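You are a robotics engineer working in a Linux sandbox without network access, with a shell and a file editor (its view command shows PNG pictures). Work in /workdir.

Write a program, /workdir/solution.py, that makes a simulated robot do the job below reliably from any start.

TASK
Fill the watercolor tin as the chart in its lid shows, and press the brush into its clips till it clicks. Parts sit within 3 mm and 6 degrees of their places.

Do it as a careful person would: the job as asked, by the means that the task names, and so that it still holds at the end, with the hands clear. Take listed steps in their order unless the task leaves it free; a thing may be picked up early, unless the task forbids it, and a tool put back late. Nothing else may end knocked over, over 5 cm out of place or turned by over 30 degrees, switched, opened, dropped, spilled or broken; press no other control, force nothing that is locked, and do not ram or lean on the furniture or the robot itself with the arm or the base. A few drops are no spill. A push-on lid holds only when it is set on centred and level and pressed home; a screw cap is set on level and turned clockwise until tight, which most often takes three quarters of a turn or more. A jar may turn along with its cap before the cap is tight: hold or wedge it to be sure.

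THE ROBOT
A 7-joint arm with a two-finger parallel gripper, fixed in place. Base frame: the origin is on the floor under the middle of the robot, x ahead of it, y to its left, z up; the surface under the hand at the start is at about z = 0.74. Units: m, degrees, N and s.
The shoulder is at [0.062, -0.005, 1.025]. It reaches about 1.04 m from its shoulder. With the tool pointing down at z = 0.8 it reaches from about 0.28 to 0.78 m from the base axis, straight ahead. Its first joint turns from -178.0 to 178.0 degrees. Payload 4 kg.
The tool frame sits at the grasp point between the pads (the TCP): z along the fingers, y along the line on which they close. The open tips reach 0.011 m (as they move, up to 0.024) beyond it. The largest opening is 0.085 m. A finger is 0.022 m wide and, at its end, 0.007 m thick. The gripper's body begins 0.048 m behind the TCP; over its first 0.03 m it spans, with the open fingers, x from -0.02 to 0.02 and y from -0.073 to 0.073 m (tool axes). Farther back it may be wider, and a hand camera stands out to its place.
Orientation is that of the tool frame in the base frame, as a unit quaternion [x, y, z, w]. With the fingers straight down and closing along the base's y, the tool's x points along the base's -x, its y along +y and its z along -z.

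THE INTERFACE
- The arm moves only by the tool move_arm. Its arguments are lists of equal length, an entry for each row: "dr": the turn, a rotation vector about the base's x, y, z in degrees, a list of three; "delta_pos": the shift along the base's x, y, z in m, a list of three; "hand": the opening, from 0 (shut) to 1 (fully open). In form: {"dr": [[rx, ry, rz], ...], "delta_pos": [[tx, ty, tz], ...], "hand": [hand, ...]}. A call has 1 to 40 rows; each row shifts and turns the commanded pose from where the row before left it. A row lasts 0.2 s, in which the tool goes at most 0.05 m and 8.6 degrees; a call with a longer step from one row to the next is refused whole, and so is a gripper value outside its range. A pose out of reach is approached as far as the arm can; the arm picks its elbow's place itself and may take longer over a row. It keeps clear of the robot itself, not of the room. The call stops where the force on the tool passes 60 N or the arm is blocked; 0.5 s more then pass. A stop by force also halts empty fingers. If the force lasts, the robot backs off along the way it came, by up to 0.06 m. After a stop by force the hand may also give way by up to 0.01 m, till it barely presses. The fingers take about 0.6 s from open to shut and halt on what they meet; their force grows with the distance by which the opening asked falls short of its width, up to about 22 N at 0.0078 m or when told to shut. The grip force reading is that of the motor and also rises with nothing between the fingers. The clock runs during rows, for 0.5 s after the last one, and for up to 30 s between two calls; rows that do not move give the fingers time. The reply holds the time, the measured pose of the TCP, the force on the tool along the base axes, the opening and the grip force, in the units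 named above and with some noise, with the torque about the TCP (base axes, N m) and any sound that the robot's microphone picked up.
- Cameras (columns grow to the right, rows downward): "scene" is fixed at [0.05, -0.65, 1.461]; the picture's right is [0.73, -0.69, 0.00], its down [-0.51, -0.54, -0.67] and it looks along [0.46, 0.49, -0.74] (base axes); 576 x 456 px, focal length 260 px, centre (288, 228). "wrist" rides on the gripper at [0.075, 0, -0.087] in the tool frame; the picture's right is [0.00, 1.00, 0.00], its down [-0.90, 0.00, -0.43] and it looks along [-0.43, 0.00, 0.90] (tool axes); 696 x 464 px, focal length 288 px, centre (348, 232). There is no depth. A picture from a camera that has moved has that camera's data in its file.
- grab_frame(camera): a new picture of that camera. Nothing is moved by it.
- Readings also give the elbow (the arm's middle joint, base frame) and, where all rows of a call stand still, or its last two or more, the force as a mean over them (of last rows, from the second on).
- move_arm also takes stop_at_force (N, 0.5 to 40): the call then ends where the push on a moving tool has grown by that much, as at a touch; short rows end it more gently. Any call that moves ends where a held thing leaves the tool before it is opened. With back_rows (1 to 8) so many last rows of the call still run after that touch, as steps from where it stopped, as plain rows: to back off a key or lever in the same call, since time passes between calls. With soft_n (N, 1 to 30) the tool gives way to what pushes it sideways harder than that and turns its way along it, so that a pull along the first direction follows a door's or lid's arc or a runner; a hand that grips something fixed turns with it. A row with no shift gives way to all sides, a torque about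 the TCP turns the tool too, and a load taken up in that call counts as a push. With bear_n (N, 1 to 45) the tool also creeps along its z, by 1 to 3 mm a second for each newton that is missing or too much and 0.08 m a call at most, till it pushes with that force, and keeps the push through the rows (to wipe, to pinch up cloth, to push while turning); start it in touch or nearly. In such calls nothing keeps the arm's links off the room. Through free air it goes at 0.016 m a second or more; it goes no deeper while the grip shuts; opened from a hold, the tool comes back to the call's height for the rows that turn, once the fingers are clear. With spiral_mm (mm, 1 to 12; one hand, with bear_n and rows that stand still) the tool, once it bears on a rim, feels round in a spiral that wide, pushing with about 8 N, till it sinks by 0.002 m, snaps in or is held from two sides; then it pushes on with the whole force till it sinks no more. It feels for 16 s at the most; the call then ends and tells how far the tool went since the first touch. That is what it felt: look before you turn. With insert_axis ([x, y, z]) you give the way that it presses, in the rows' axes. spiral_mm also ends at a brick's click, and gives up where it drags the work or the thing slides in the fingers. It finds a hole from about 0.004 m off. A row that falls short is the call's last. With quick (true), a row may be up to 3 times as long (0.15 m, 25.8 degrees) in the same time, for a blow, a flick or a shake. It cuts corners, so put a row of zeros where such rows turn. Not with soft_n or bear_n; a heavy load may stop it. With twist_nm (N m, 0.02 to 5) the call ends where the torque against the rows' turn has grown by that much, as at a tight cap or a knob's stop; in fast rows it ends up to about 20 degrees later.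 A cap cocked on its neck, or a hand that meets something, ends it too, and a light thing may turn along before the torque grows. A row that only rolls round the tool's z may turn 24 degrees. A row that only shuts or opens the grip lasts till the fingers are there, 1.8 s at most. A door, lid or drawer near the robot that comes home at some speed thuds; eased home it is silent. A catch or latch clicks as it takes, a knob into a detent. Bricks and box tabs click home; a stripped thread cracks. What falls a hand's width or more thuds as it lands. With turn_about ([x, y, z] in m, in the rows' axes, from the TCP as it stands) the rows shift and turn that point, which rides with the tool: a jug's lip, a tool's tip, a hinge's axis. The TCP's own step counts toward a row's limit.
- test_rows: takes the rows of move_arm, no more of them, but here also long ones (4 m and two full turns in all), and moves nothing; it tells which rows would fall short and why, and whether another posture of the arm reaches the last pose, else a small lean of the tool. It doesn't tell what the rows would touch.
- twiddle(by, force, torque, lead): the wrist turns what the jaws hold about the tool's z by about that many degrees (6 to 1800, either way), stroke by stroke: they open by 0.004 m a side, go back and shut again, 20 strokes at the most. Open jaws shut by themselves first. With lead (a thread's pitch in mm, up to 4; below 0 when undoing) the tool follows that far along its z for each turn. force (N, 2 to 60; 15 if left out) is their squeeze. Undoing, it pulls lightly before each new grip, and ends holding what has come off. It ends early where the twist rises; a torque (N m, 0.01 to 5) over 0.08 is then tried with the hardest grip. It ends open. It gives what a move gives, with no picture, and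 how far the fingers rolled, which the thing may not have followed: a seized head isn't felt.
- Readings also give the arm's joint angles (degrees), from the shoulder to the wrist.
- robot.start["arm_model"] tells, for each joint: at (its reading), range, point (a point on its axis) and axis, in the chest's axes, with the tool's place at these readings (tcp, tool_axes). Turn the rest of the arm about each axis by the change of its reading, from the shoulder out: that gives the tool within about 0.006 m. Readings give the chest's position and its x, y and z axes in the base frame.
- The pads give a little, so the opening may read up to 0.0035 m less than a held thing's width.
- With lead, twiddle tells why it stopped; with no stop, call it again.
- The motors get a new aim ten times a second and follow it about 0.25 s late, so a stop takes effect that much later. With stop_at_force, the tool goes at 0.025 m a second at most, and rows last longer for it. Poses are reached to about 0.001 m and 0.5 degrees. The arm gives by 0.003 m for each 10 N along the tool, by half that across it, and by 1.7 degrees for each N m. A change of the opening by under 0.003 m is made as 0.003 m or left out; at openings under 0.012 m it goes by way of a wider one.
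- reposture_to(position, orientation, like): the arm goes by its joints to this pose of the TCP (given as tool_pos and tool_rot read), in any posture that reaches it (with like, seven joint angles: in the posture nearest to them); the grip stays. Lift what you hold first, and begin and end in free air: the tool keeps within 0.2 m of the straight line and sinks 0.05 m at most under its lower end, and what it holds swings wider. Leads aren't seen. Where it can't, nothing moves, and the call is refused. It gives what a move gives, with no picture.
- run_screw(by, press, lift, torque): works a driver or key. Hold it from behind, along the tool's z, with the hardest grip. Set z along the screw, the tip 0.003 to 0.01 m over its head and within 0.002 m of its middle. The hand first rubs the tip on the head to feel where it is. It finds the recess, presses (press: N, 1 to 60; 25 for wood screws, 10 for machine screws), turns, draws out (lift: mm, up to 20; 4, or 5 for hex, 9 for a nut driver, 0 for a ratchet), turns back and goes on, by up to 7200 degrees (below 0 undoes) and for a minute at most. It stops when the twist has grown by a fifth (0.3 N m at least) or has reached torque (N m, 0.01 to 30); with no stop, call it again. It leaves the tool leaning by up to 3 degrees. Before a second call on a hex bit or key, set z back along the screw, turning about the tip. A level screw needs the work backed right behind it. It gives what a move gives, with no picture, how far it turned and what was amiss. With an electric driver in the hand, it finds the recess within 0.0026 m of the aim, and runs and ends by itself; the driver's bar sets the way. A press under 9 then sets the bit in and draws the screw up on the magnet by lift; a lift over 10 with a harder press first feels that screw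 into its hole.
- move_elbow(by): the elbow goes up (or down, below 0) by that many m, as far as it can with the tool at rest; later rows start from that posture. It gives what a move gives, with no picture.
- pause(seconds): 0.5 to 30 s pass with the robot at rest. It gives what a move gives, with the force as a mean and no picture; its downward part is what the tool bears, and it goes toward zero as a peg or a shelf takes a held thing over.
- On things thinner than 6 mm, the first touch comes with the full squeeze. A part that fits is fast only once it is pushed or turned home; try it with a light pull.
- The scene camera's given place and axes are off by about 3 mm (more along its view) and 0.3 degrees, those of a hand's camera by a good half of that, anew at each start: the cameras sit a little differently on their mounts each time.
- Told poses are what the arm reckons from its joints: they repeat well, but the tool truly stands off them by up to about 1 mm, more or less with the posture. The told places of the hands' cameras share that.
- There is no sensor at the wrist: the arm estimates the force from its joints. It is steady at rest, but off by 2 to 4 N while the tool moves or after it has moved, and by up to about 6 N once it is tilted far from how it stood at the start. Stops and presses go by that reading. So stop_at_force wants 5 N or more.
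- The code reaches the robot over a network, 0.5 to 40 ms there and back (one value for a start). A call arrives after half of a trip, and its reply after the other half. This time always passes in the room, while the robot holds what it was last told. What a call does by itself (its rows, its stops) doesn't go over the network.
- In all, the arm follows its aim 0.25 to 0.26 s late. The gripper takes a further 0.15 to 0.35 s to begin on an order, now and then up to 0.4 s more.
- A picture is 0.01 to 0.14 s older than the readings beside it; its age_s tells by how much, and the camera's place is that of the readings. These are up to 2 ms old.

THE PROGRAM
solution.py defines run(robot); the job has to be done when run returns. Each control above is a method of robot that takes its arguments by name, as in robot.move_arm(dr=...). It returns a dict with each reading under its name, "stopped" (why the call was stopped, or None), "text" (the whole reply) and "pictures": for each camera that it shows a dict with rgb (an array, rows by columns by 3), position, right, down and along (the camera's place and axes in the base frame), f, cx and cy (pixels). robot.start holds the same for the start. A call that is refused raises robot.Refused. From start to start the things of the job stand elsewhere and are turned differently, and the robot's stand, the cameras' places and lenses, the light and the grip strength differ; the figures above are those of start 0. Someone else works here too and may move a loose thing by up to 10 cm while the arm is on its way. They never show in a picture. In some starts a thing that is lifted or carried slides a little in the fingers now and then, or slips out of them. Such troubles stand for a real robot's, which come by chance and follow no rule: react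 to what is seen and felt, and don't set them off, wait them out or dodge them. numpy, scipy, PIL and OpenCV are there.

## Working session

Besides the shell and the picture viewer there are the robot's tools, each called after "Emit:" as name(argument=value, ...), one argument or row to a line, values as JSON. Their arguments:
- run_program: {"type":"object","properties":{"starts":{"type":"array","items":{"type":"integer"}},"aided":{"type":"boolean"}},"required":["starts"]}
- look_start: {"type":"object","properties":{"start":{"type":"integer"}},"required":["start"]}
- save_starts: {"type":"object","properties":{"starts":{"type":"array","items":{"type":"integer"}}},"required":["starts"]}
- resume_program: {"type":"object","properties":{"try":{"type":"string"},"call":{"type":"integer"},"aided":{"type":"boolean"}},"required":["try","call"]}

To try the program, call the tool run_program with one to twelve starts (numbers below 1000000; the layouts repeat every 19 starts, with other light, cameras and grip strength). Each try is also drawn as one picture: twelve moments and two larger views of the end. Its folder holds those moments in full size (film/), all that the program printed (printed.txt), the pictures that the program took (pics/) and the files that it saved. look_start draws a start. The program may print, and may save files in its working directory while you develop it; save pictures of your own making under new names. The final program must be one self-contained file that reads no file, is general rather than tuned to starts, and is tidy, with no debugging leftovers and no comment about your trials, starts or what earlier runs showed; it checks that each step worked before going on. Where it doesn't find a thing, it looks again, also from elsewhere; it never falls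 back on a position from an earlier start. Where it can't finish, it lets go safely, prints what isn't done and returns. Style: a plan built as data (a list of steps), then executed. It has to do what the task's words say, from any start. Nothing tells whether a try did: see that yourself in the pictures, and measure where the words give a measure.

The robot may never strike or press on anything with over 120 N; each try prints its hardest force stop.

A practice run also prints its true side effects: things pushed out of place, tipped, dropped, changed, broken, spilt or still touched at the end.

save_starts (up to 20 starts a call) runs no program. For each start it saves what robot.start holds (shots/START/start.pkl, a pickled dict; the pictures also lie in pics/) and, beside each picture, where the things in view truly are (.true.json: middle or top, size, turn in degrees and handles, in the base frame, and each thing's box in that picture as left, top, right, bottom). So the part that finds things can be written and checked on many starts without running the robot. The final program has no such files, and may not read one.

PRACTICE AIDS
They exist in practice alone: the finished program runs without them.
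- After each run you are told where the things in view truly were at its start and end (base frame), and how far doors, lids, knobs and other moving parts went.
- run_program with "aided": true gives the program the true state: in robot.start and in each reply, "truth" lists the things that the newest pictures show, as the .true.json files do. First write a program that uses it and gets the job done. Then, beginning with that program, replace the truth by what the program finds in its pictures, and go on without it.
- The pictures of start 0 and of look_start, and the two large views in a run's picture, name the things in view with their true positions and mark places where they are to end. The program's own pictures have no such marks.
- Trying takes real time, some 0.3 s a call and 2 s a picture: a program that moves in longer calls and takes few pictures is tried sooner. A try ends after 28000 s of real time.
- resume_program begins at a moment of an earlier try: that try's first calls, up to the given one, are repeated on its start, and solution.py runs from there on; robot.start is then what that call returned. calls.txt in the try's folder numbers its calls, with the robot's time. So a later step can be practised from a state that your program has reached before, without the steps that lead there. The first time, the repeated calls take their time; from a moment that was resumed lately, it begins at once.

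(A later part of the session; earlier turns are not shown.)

Emit:
run_program(
  starts=[0],
  aided=true,
)

```text
start 0: the program ran to its end; ended at 16 s after 16 calls; force stops 0; side effects: none; picture: runs/003_start0/film.png
truly, at the start (base frame, m): watercolor tin middle [0.585, -0.035, 0.75], turned -88.0 degrees; teal watercolor pan middle [0.414, -0.097, 0.747], turned 72.0 degrees; red watercolor pan middle [0.579, 0.171, 0.747], turned 151.0 degrees; black watercolor pan middle [0.638, 0.24, 0.747], turned -134.0 degrees; yellow watercolor pan middle [0.451, 0.11, 0.747], turned -16.0 degrees; pink watercolor pan middle [0.671, 0.422, 0.747], turned -110.0 degrees; brown watercolor pan middle [0.718, 0.172, 0.747], turned -120.0 degrees; green watercolor pan middle [0.556, -0.454, 0.747], turned 20.0 degrees; white watercolor pan middle [0.535, -0.26, 0.747], turned 19.0 degrees; purple watercolor pan middle [0.454, -0.395, 0.747], turned -76.0 degrees; orange watercolor pan middle [0.827, -0.228, 0.747], turned -141.0 degrees; grey watercolor pan middle [0.656, -0.228, 0.747], turned -32.0 degrees; blue watercolor pan middle [0.586, -0.356, 0.747], turned 36.0 degrees; small mixing cup middle [0.388, -0.366, 0.749], turned -96.0 degrees; yellow lifting sponge middle [0.542, 0.238, 0.749], turned 97.0 degrees; watercolor brush middle [0.715, -0.376, 0.754], turned -77.0 degrees
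truly, at the end (base frame, m): watercolor tin middle [0.585, -0.035, 0.75], turned -88.0 degrees; teal watercolor pan middle [0.414, -0.097, 0.747], turned 72.0 degrees; red watercolor pan middle [0.579, 0.171, 0.747], turned 151.0 degrees; black watercolor pan middle [0.638, 0.24, 0.747], turned -134.0 degrees; yellow watercolor pan middle [0.451, 0.11, 0.747], turned -16.0 degrees; pink watercolor pan middle [0.671, 0.422, 0.747], turned -110.0 degrees; brown watercolor pan middle [0.718, 0.172, 0.747], turned -120.0 degrees; green watercolor pan middle [0.556, -0.454, 0.747], turned 20.0 degrees; white watercolor pan middle [0.535, -0.26, 0.747], turned 19.0 degrees; purple watercolor pan middle [0.454, -0.395, 0.747], turned -76.0 degrees; orange watercolor pan middle [0.827, -0.228, 0.747], turned -141.0 degrees; grey watercolor pan middle [0.656, -0.228, 0.747], turned -32.0 degrees; blue watercolor pan middle [0.586, -0.356, 0.747], turned 36.0 degrees; small mixing cup middle [0.388, -0.366, 0.749], turned -96.0 degrees; yellow lifting sponge middle [0.542, 0.238, 0.749], turned 97.0 degrees; watercolor brush middle [0.715, -0.376, 0.754], turned -77.0 degrees
{'name': 'watercolor tin', 'centre': [0.585, -0.035, 0.75], 'size': [0.286, 0.144, 0.021], 'yaw': -88.0, 'tilt': 0, 'foot_top_z': [0.74, 0.761]} {'name': 'watercolor brush', 'centre': [0.715, -0.376, 0.754], 'size': [0.18, 0.01, 0.01], 'yaw': -77.0, 'tilt': 11, 'foot_top_z': [0.748, 0.76]}
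go [ 0.6557 -0.035   0.8926] err [-0.5 -0.3 -0.8] rot [-0.15 -0.04 -0.21] None [] [-8.6, 69.9, -35.6, 22.8, 31.5, 111.2, 175.4] [-0.6, 0.9, 0.8] 0.0851 3.0
taken
t: 3.0
tool_pos: [0.6552, -0.0353, 0.8918]
tool_rot: [-0.002, 0.985, 0.001, -0.174]
force: [-0.6, 0.9, 0.8]
torque: [-0.13, -0.07, 0.14]
finger_gap: 0.0851
grasp_force: 0.1
joint angles: [-8.6, 69.9, -35.6, 22.8, 31.5, 111.2, 175.4]
elbow: [0.4479, -0.0659, 1.173]
joints allow a turn about the tool's z of: [360.0, 0.0]
chest position: [-0.0002, 0.0002, 1.0247]
chest axes: [[1.0, -0.0001, 0.0], [0.0001, 1.0, 0.0], [0.0, 0.0, 1.0]]
go [ 0.6138 -0.035   0.8113] err [0.7 0.2 0.5] rot [0.02 0.13 0.23] None [] [-19.9, 59.2, -37.7, 66.1, 32.1, 75.0, 162.9] [0.4, -0.9, 1.1] 0.0851 4.5
go [ 0.7438 -0.035   0.8113] err [-16.9  -0.1   0.4] rot [0.01 0.02 0.11] None [] [-7.9, 79.6, -53.5, 15.6, 51.5, 100.9, 175.2] [-0.1, 0.0, -0.8] 0.0851 6.5
go [ 0.6   -0.005  0.793] err [ 0.4 -0.3 -0.4] rot [ 0.34  0.11 -0.11] None [] [-28.8, 61.4, -57.0, 84.0, 54.9, 64.9, 141.6] [1.1, -0.6, 0.8] 0.0851 8.3
go [ 0.7538 -0.376   0.8013] err [-68.  163.8  -4.2] rot [-0.1   4.38  0.12] None [] [-33.0, 84.3, -90.1, 37.2, 86.1, 100.2, 175.5] [-0.4, -0.1, 0.2] 0.0851 11.3
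go [ 0.714  -0.376   0.8073] err [-28.1 157.   -9.6] rot [-1.100e-01 -1.493e+01 -1.000e-02] None [] [-33.7, 85.6, -95.3, 37.9, 91.1, 101.6, 175.6] [-0.9, -1.1, 0.1] 0.0851 12.2
go [0.6502 0.2    0.9939] err [-0.2 -0.2 -0.6] rot [0.24 0.04 0.62] None [] [-9.9, 67.8, -101.5, 73.9, 90.0, 98.8, 114.6] [-0.2, -1.2, -0.5] 0.0851 15.1
go [0.7285 0.25   0.9622] err [ 0.2  0.1 -0.1] rot [-0.19 -0.45 -0.17] None [] [-3.1, 71.8, -95.4, 67.5, 101.8, 88.8, 115.9] [-1.1, -0.5, -0.6] 0.0851 16.2
```

```bash
cd /workdir; ls -R runs/003_start0 | head -60; cat runs/003_start0/calls.txt
```

```text
runs/003_start0:
brush0.pkl
brush1.pkl
calls.txt
card0.pkl
card1.pkl
film
film.png
pics
printed.txt
solution.py
tin0.pkl
tin1.pkl
tin2.pkl
tin3.pkl

runs/003_start0/film:
00_0s.png
01_0s.png
02_7s.png
03_7s.png
04_7s.png
05_7s.png
06_12s.png
07_12s.png
08_12s.png
09_12s.png
10_16s.png
11_16s.png

runs/003_start0/pics:
000_scene.json
000_scene.png
000_wrist.json
000_wrist.png
002_wrist.json
002_wrist.png
004_wrist.json
004_wrist.png
007_wrist.json
007_wrist.png
009_wrist.json
009_wrist.png
011_wrist.json
011_wrist.png
014_wrist.json
014_wrist.png
016_wrist.json
016_wrist.png
018_wrist.json
018_wrist.png
1 3.0 s move_arm
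2 3.0 s grab_frame
3 4.5 s move_arm
4 4.5 s grab_frame
5 6.5 s move_arm
6 6.5 s grab_frame
7 8.3 s move_arm
8 8.3 s grab_frame
9 11.3 s move_arm
10 11.4 s grab_frame
11 12.2 s move_arm
12 12.2 s grab_frame
13 15.1 s move_arm
14 15.1 s grab_frame
15 16.2 s move_arm
16 16.2 s grab_frame
```

View /workdir/runs/003_start0/pics/002_wrist.png

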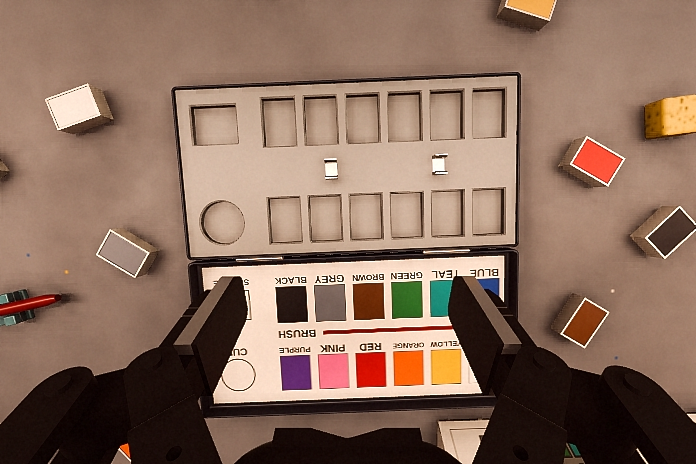

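View /workdir/runs/003_start0/pics/004_wrist.png

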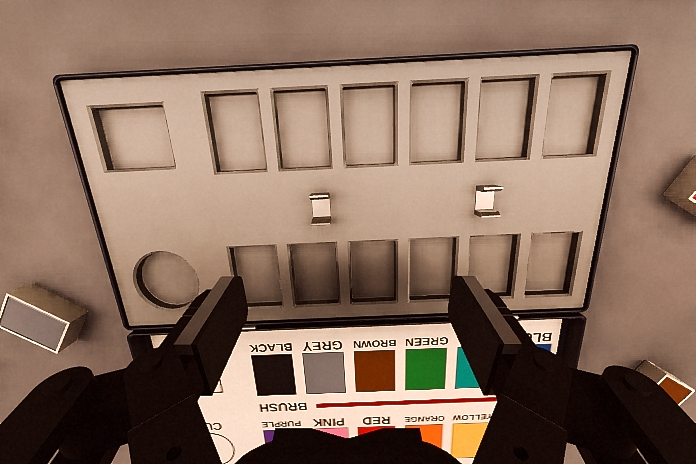

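View /workdir/runs/003_start0/pics/009_wrist.png

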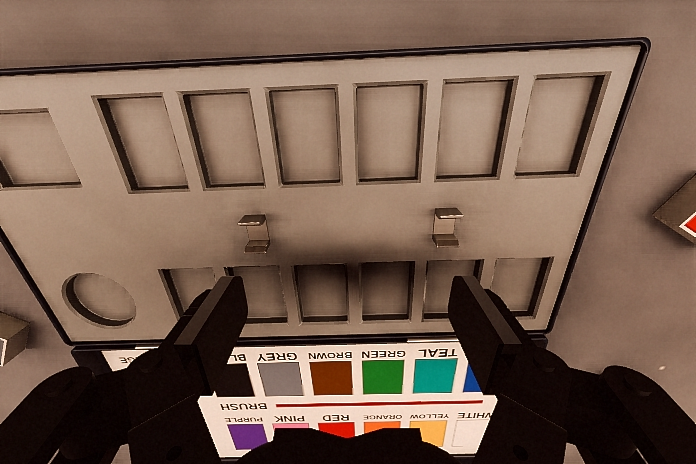

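View /workdir/runs/003_start0/pics/018_wrist.png

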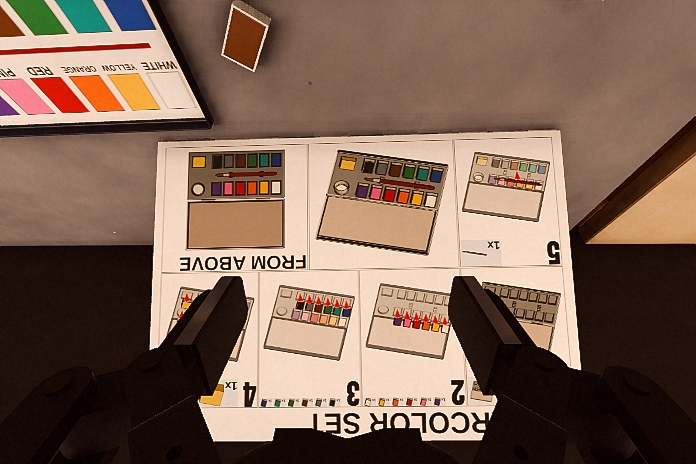

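View /workdir/runs/003_start0/film.png

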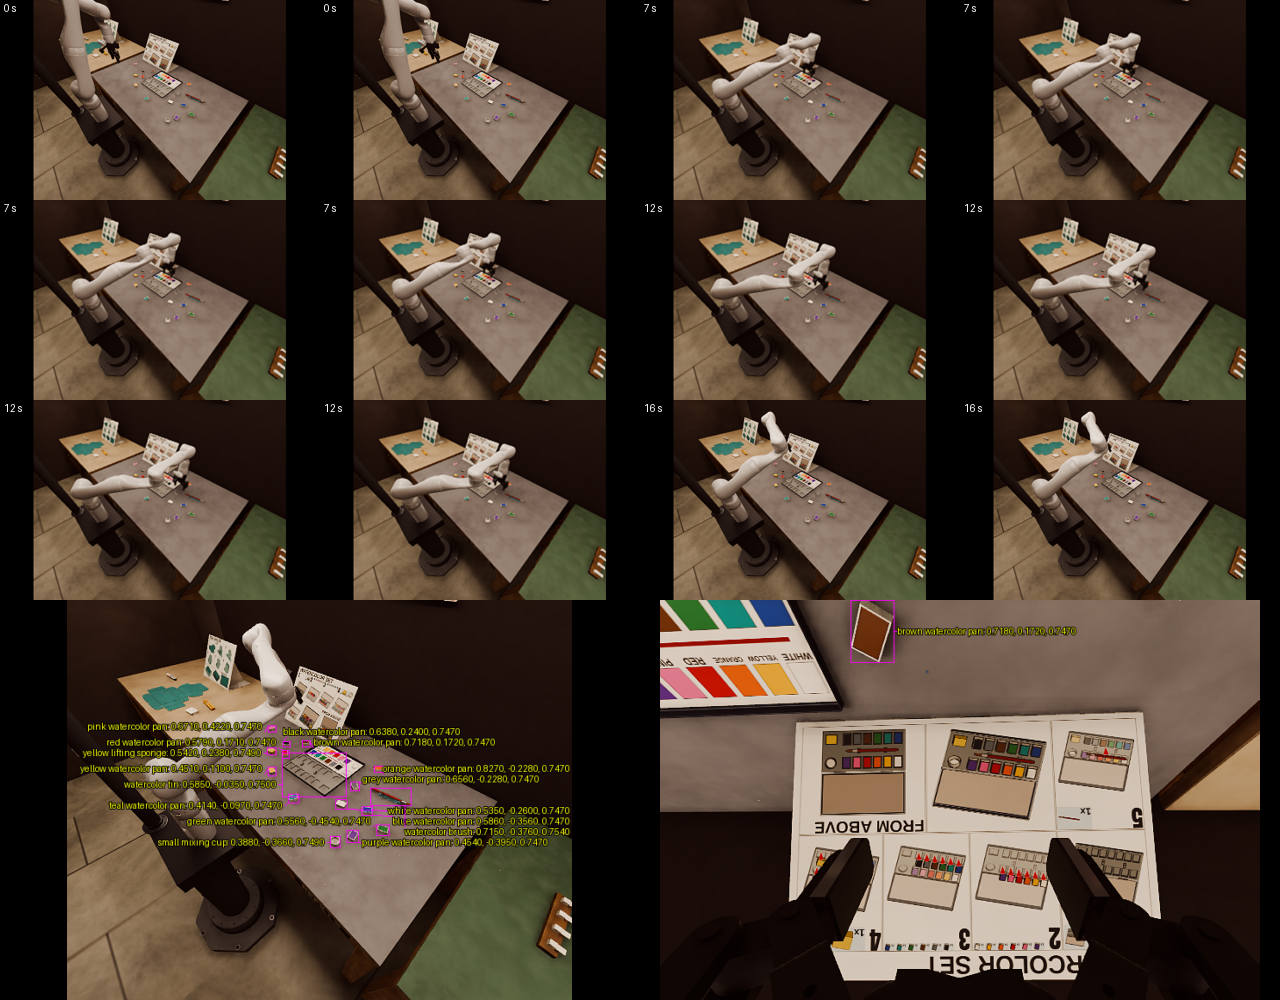

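```bash
cd /workdir; python3 -c "
from PIL import Image
im=Image.open('runs/003_start0/pics/018_wrist.png').crop((150,125,590,445)).rotate(180).resize((1760,1280),Image.LANCZOS); im.save('tmp/a.png')
im=Image.open('runs/003_start0/pics/009_wrist.png').crop((200,60,520,340)).resize((1600,1400),Image.LANCZOS); im.save('tmp/b.png')
"
```

```text
(no output)
```

View /workdir/tmp/a.png

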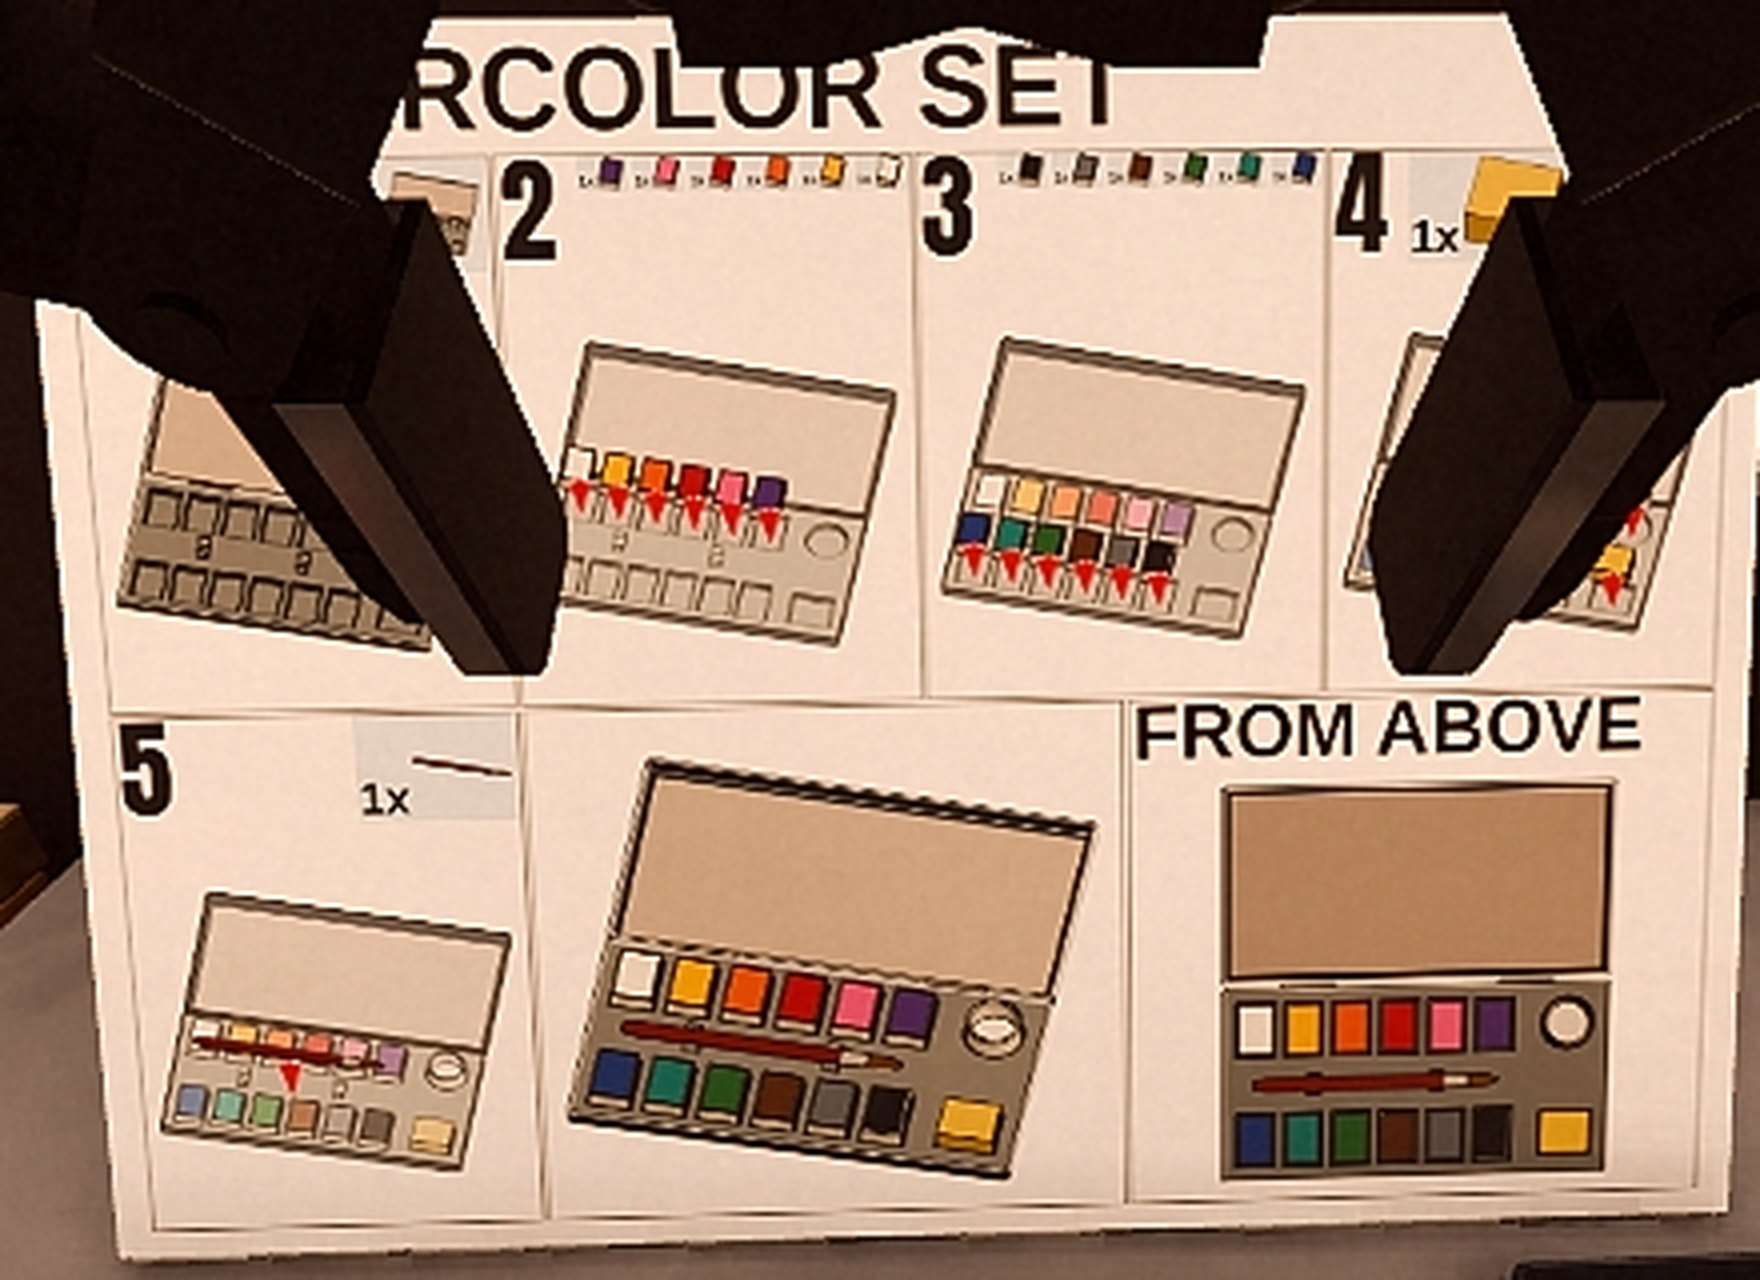

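View /workdir/tmp/b.png

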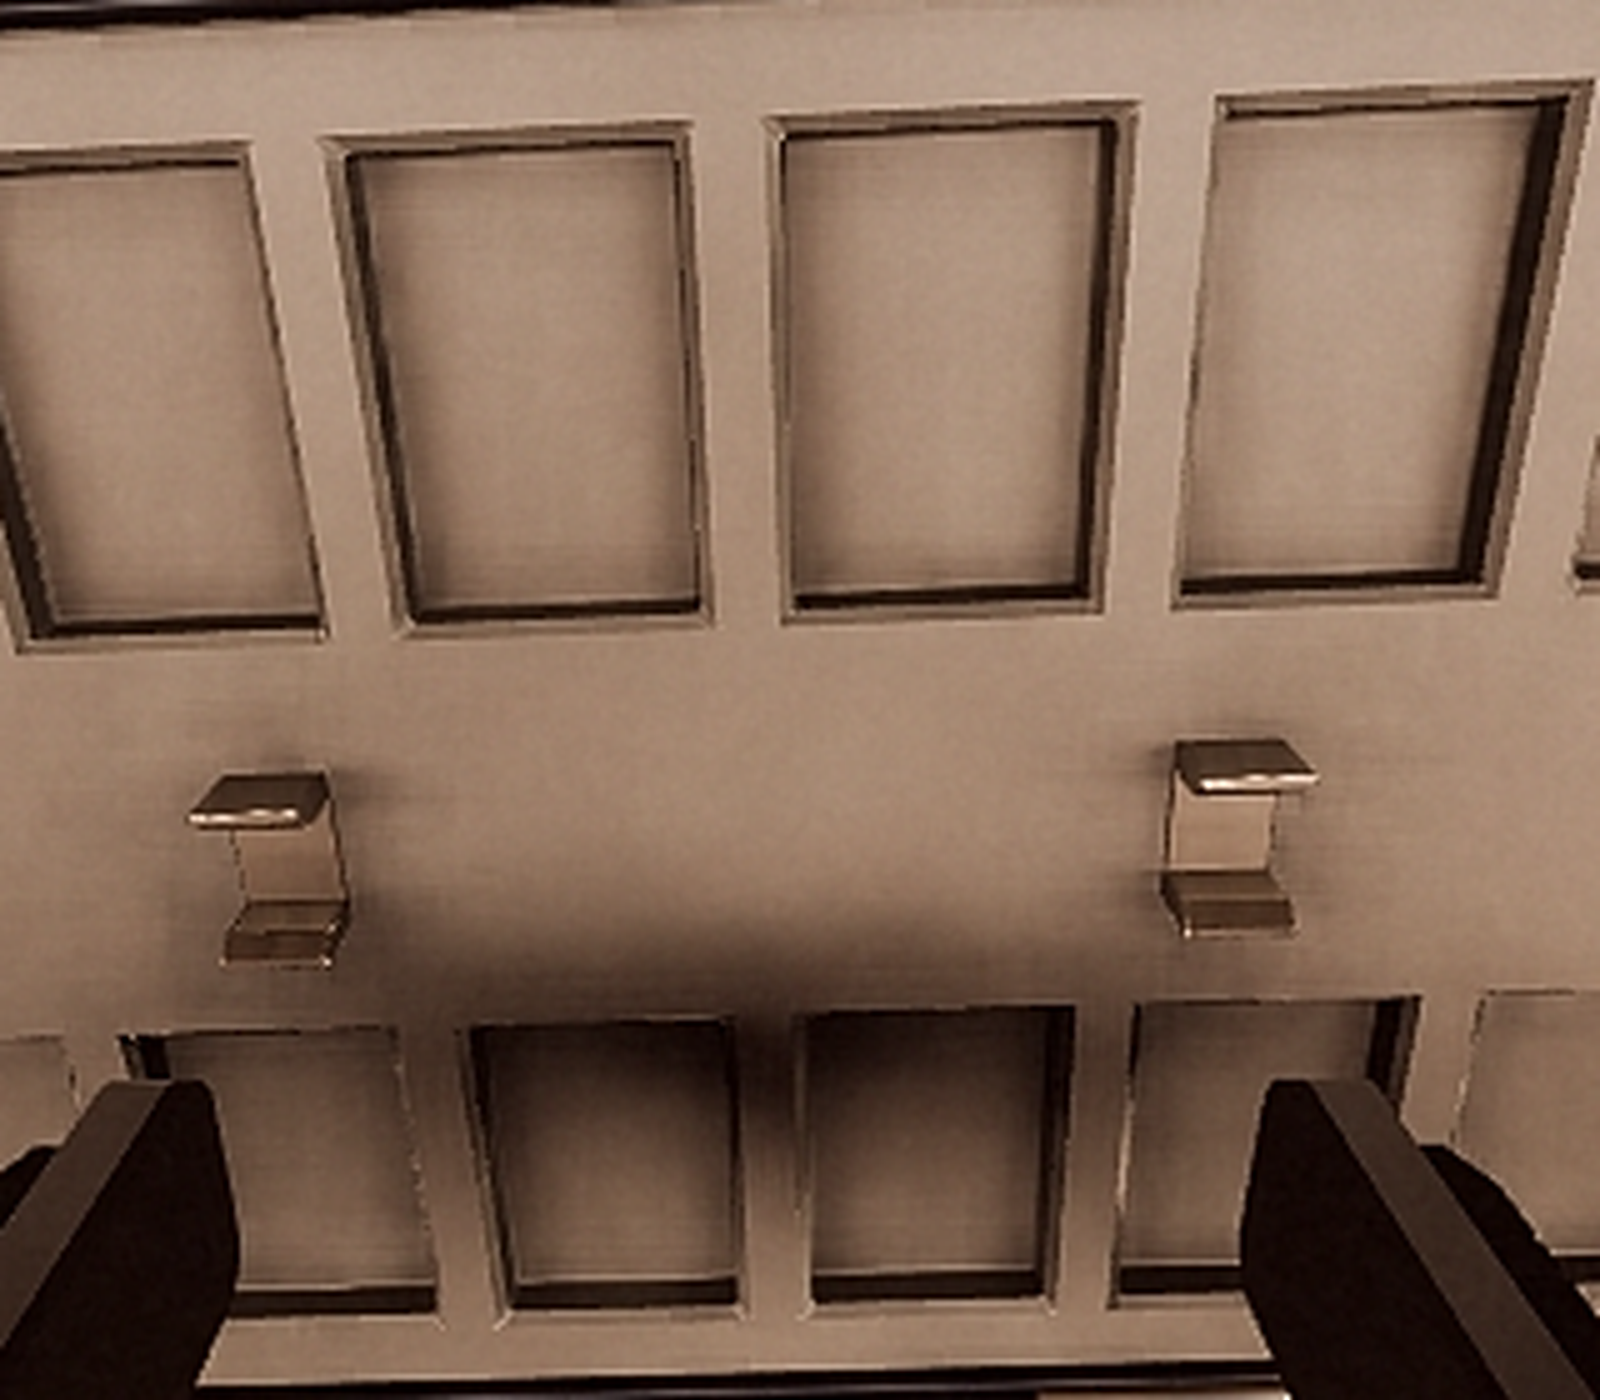

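View /workdir/runs/003_start0/pics/011_wrist.png

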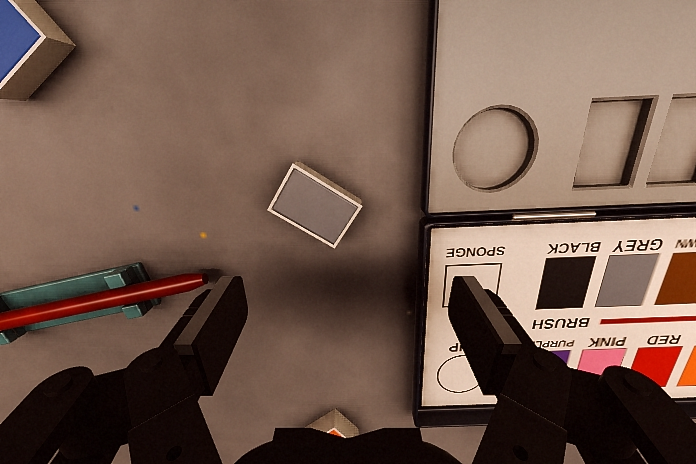

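```bash
cd /workdir; cat > tmp/stats.py <<'E'
import json, numpy as np, cv2
tiles=[]
for i in range(19):
    d={}
    for cam in ['scene','wrist']:
        for x in json.load(open(f'shots/{i}/pics/000_{cam}.true.json'))['things']: d[x['name']]=x
    P={k:np.array(v['centre'][:2]) for k,v in d.items() if 'tin' not in k.split()}
    r={k:np.hypot(p[0]-0.06,p[1]) for k,p in P.items()}
    ks=[k for k in P if 'brush' not in k]
    md=min(np.linalg.norm(P[a]-P[b]) for a in ks for b in ks if a!=b)
    A=np.array(list(P.values()))
    print(i,len(d),'x',A[:,0].min(),A[:,0].max(),'y',A[:,1].min(),A[:,1].max(),'rmin %.3f'%min(r.values()),'mind %.3f'%md,'far',[(k.split()[0],round(v,3)) for k,v in r.items() if v>0.70])
    im=np.full((360,520,3),255,np.uint8)
    def px(p): return (int(260-p[1]*400),int(400-p[0]*400))
    cv2.circle(im,px((0.06,0)),int(0.72*400),(200,200,200))
    for k,v in d.items():
        a=np.radians(v['yaw']);u=np.array([np.cos(a),np.sin(a)]);w=np.array([-u[1],u[0]]);c=np.array(v['centre'][:2])
        pts=np.array([px(c+sx*u*v['size'][0]/2+sy*w*v['size'][1]/2) for sx,sy in[(1,1),(1,-1),(-1,-1),(-1,1)]])
        cv2.polylines(im,[pts],True,(0,0,0))
        if 'brush' in k or 'tin' in k.split(): cv2.circle(im,px(c+u*v['size'][0]/2),3,(0,0,255),-1)
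        if 'tin' in k.split():
            cv2.polylines(im,[pts+np.array(px(c+w*0.148))-np.array(px(c))],True,(255,0,0))
    cv2.putText(im,str(i),(5,25),0,0.8,(0,150,0),2); cv2.rectangle(im,(0,0),(519,359),(0,0,0))
    tiles.append(im)
tiles.append(tiles[0]*0)
cv2.imwrite('tmp/a.png',np.vstack([np.hstack(tiles[k:k+4]) for k in range(0,20,4)]))
E
python3 tmp/stats.py
cat > tmp/rect.py <<'E'
import pickle,numpy as np,cv2,sys
def rect(pic,c,yaw,z,w,h,res):
    a=np.radians(yaw);u=np.array([np.cos(a),np.sin(a),0]);v=np.array([-u[1],u[0],0])
    X,Y=np.meshgrid((np.arange(int(w/res))+.5)*res-w/2,h/2-(np.arange(int(h/res))+.5)*res)
    P=np.array([c[0],c[1],z])+X[...,None]*u+Y[...,None]*v-pic['position']
    d=P@pic['along']
    return cv2.remap(pic['rgb'],(P@pic['right']/d*pic['f']+pic['cx']-.5).astype('f4'),(P@pic['down']/d*pic['f']+pic['cy']-.5).astype('f4'),cv2.INTER_CUBIC)
if __name__=='__main__':
    ims=[]
    for n in ['tin0','tin1','tin3']:
        pic=pickle.load(open(f'runs/003_start0/{n}.pkl','rb'))['pictures']['wrist']
        im=rect(pic,(0.585,-0.035),-88,0.751,0.32,0.16,0.0002)
        for x in range(0,1600,50): cv2.line(im,(x,0),(x,8 if x%250!=50 else 20),(0,255,0))
        ims.append(im)
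    cv2.imwrite('tmp/b.png',np.vstack(ims)[...,::-1])
E
python3 tmp/rect.py
```

```text
0 16 x 0.388 0.827 y -0.454 0.422 rmin 0.367 mind 0.072 far [('pink', np.float64(0.743)), ('orange', np.float64(0.8)), ('watercolor', np.float64(0.755))]
1 16 x 0.397 0.756 y -0.446 0.472 rmin 0.337 mind 0.060 far [('black', np.float64(0.779)), ('small', np.float64(0.737)), ('yellow', np.float64(0.713)), ('watercolor', np.float64(0.757))]
2 15 x 0.37 0.792 y -0.197 0.675 rmin 0.321 mind 0.077 far [('red', np.float64(0.935)), ('white', np.float64(0.758)), ('small', np.float64(0.714)), ('yellow', np.float64(0.796))]
3 16 x 0.423 0.893 y -0.386 0.526 rmin 0.379 mind 0.061 far [('teal', np.float64(0.766)), ('pink', np.float64(0.73)), ('purple', np.float64(0.835)), ('watercolor', np.float64(0.732))]
4 16 x 0.402 0.811 y -0.259 0.705 rmin 0.394 mind 0.065 far [('teal', np.float64(0.875)), ('yellow', np.float64(0.788)), ('brown', np.float64(0.703)), ('white', np.float64(0.757)), ('yellow', np.float64(0.905)), ('watercolor', np.float64(0.705))]
5 16 x 0.425 0.847 y -0.354 0.551 rmin 0.485 mind 0.063 far [('red', np.float64(0.708)), ('black', np.float64(0.724)), ('brown', np.float64(0.724)), ('green', np.float64(0.714)), ('grey', np.float64(0.801)), ('watercolor', np.float64(0.702))]
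6 16 x 0.417 0.754 y -0.396 0.603 rmin 0.362 mind 0.064 far [('teal', np.float64(0.709)), ('red', np.float64(0.81)), ('yellow', np.float64(0.815)), ('pink', np.float64(0.756)), ('brown', np.float64(0.724)), ('watercolor', np.float64(0.721))]
7 16 x 0.428 0.91 y -0.355 0.411 rmin 0.452 mind 0.049 far [('black', np.float64(0.711)), ('yellow', np.float64(0.777)), ('white', np.float64(0.875)), ('grey', np.float64(0.803)), ('small', np.float64(0.758)), ('watercolor', np.float64(0.723))]
8 16 x 0.352 0.704 y -0.433 0.532 rmin 0.410 mind 0.068 far [('pink', np.float64(0.708)), ('yellow', np.float64(0.727))]
9 16 x 0.379 0.936 y -0.298 0.654 rmin 0.320 mind 0.072 far [('teal', np.float64(0.741)), ('green', np.float64(0.734)), ('purple', np.float64(0.876)), ('yellow', np.float64(0.899))]
10 16 x 0.393 0.836 y -0.55 0.372 rmin 0.415 mind 0.069 far [('green', np.float64(0.818)), ('watercolor', np.float64(0.745))]
11 16 x 0.395 0.769 y -0.496 0.543 rmin 0.473 mind 0.076 far [('pink', np.float64(0.832)), ('brown', np.float64(0.728)), ('small', np.float64(0.807))]
12 16 x 0.416 0.801 y -0.496 0.34 rmin 0.426 mind 0.072 far [('teal', np.float64(0.71)), ('black', np.float64(0.707)), ('white', np.float64(0.74)), ('orange', np.float64(0.779)), ('small', np.float64(0.835)), ('watercolor', np.float64(0.703))]
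13 16 x 0.393 0.813 y -0.389 0.462 rmin 0.369 mind 0.069 far [('black', np.float64(0.705)), ('brown', np.float64(0.709)), ('blue', np.float64(0.757)), ('small', np.float64(0.776)), ('yellow', np.float64(0.745))]
14 16 x 0.419 0.747 y -0.225 0.638 rmin 0.390 mind 0.062 far [('teal', np.float64(0.784)), ('red', np.float64(0.787)), ('yellow', np.float64(0.858)), ('yellow', np.float64(0.875))]
15 16 x 0.375 0.871 y -0.42 0.43 rmin 0.373 mind 0.056 far [('red', np.float64(0.712)), ('white', np.float64(0.821)), ('small', np.float64(0.723)), ('yellow', np.float64(0.726)), ('watercolor', np.float64(0.711))]
16 16 x 0.356 0.838 y -0.396 0.567 rmin 0.399 mind 0.063 far [('pink', np.float64(0.825)), ('small', np.float64(0.782))]
17 16 x 0.378 0.811 y -0.329 0.405 rmin 0.321 mind 0.067 far [('white', np.float64(0.769)), ('small', np.float64(0.774))]
18 16 x 0.353 0.842 y -0.496 0.529 rmin 0.370 mind 0.058 far [('red', np.float64(0.713)), ('purple', np.float64(0.804)), ('grey', np.float64(0.722)), ('blue', np.float64(0.747)), ('yellow', np.float64(0.724))]
```

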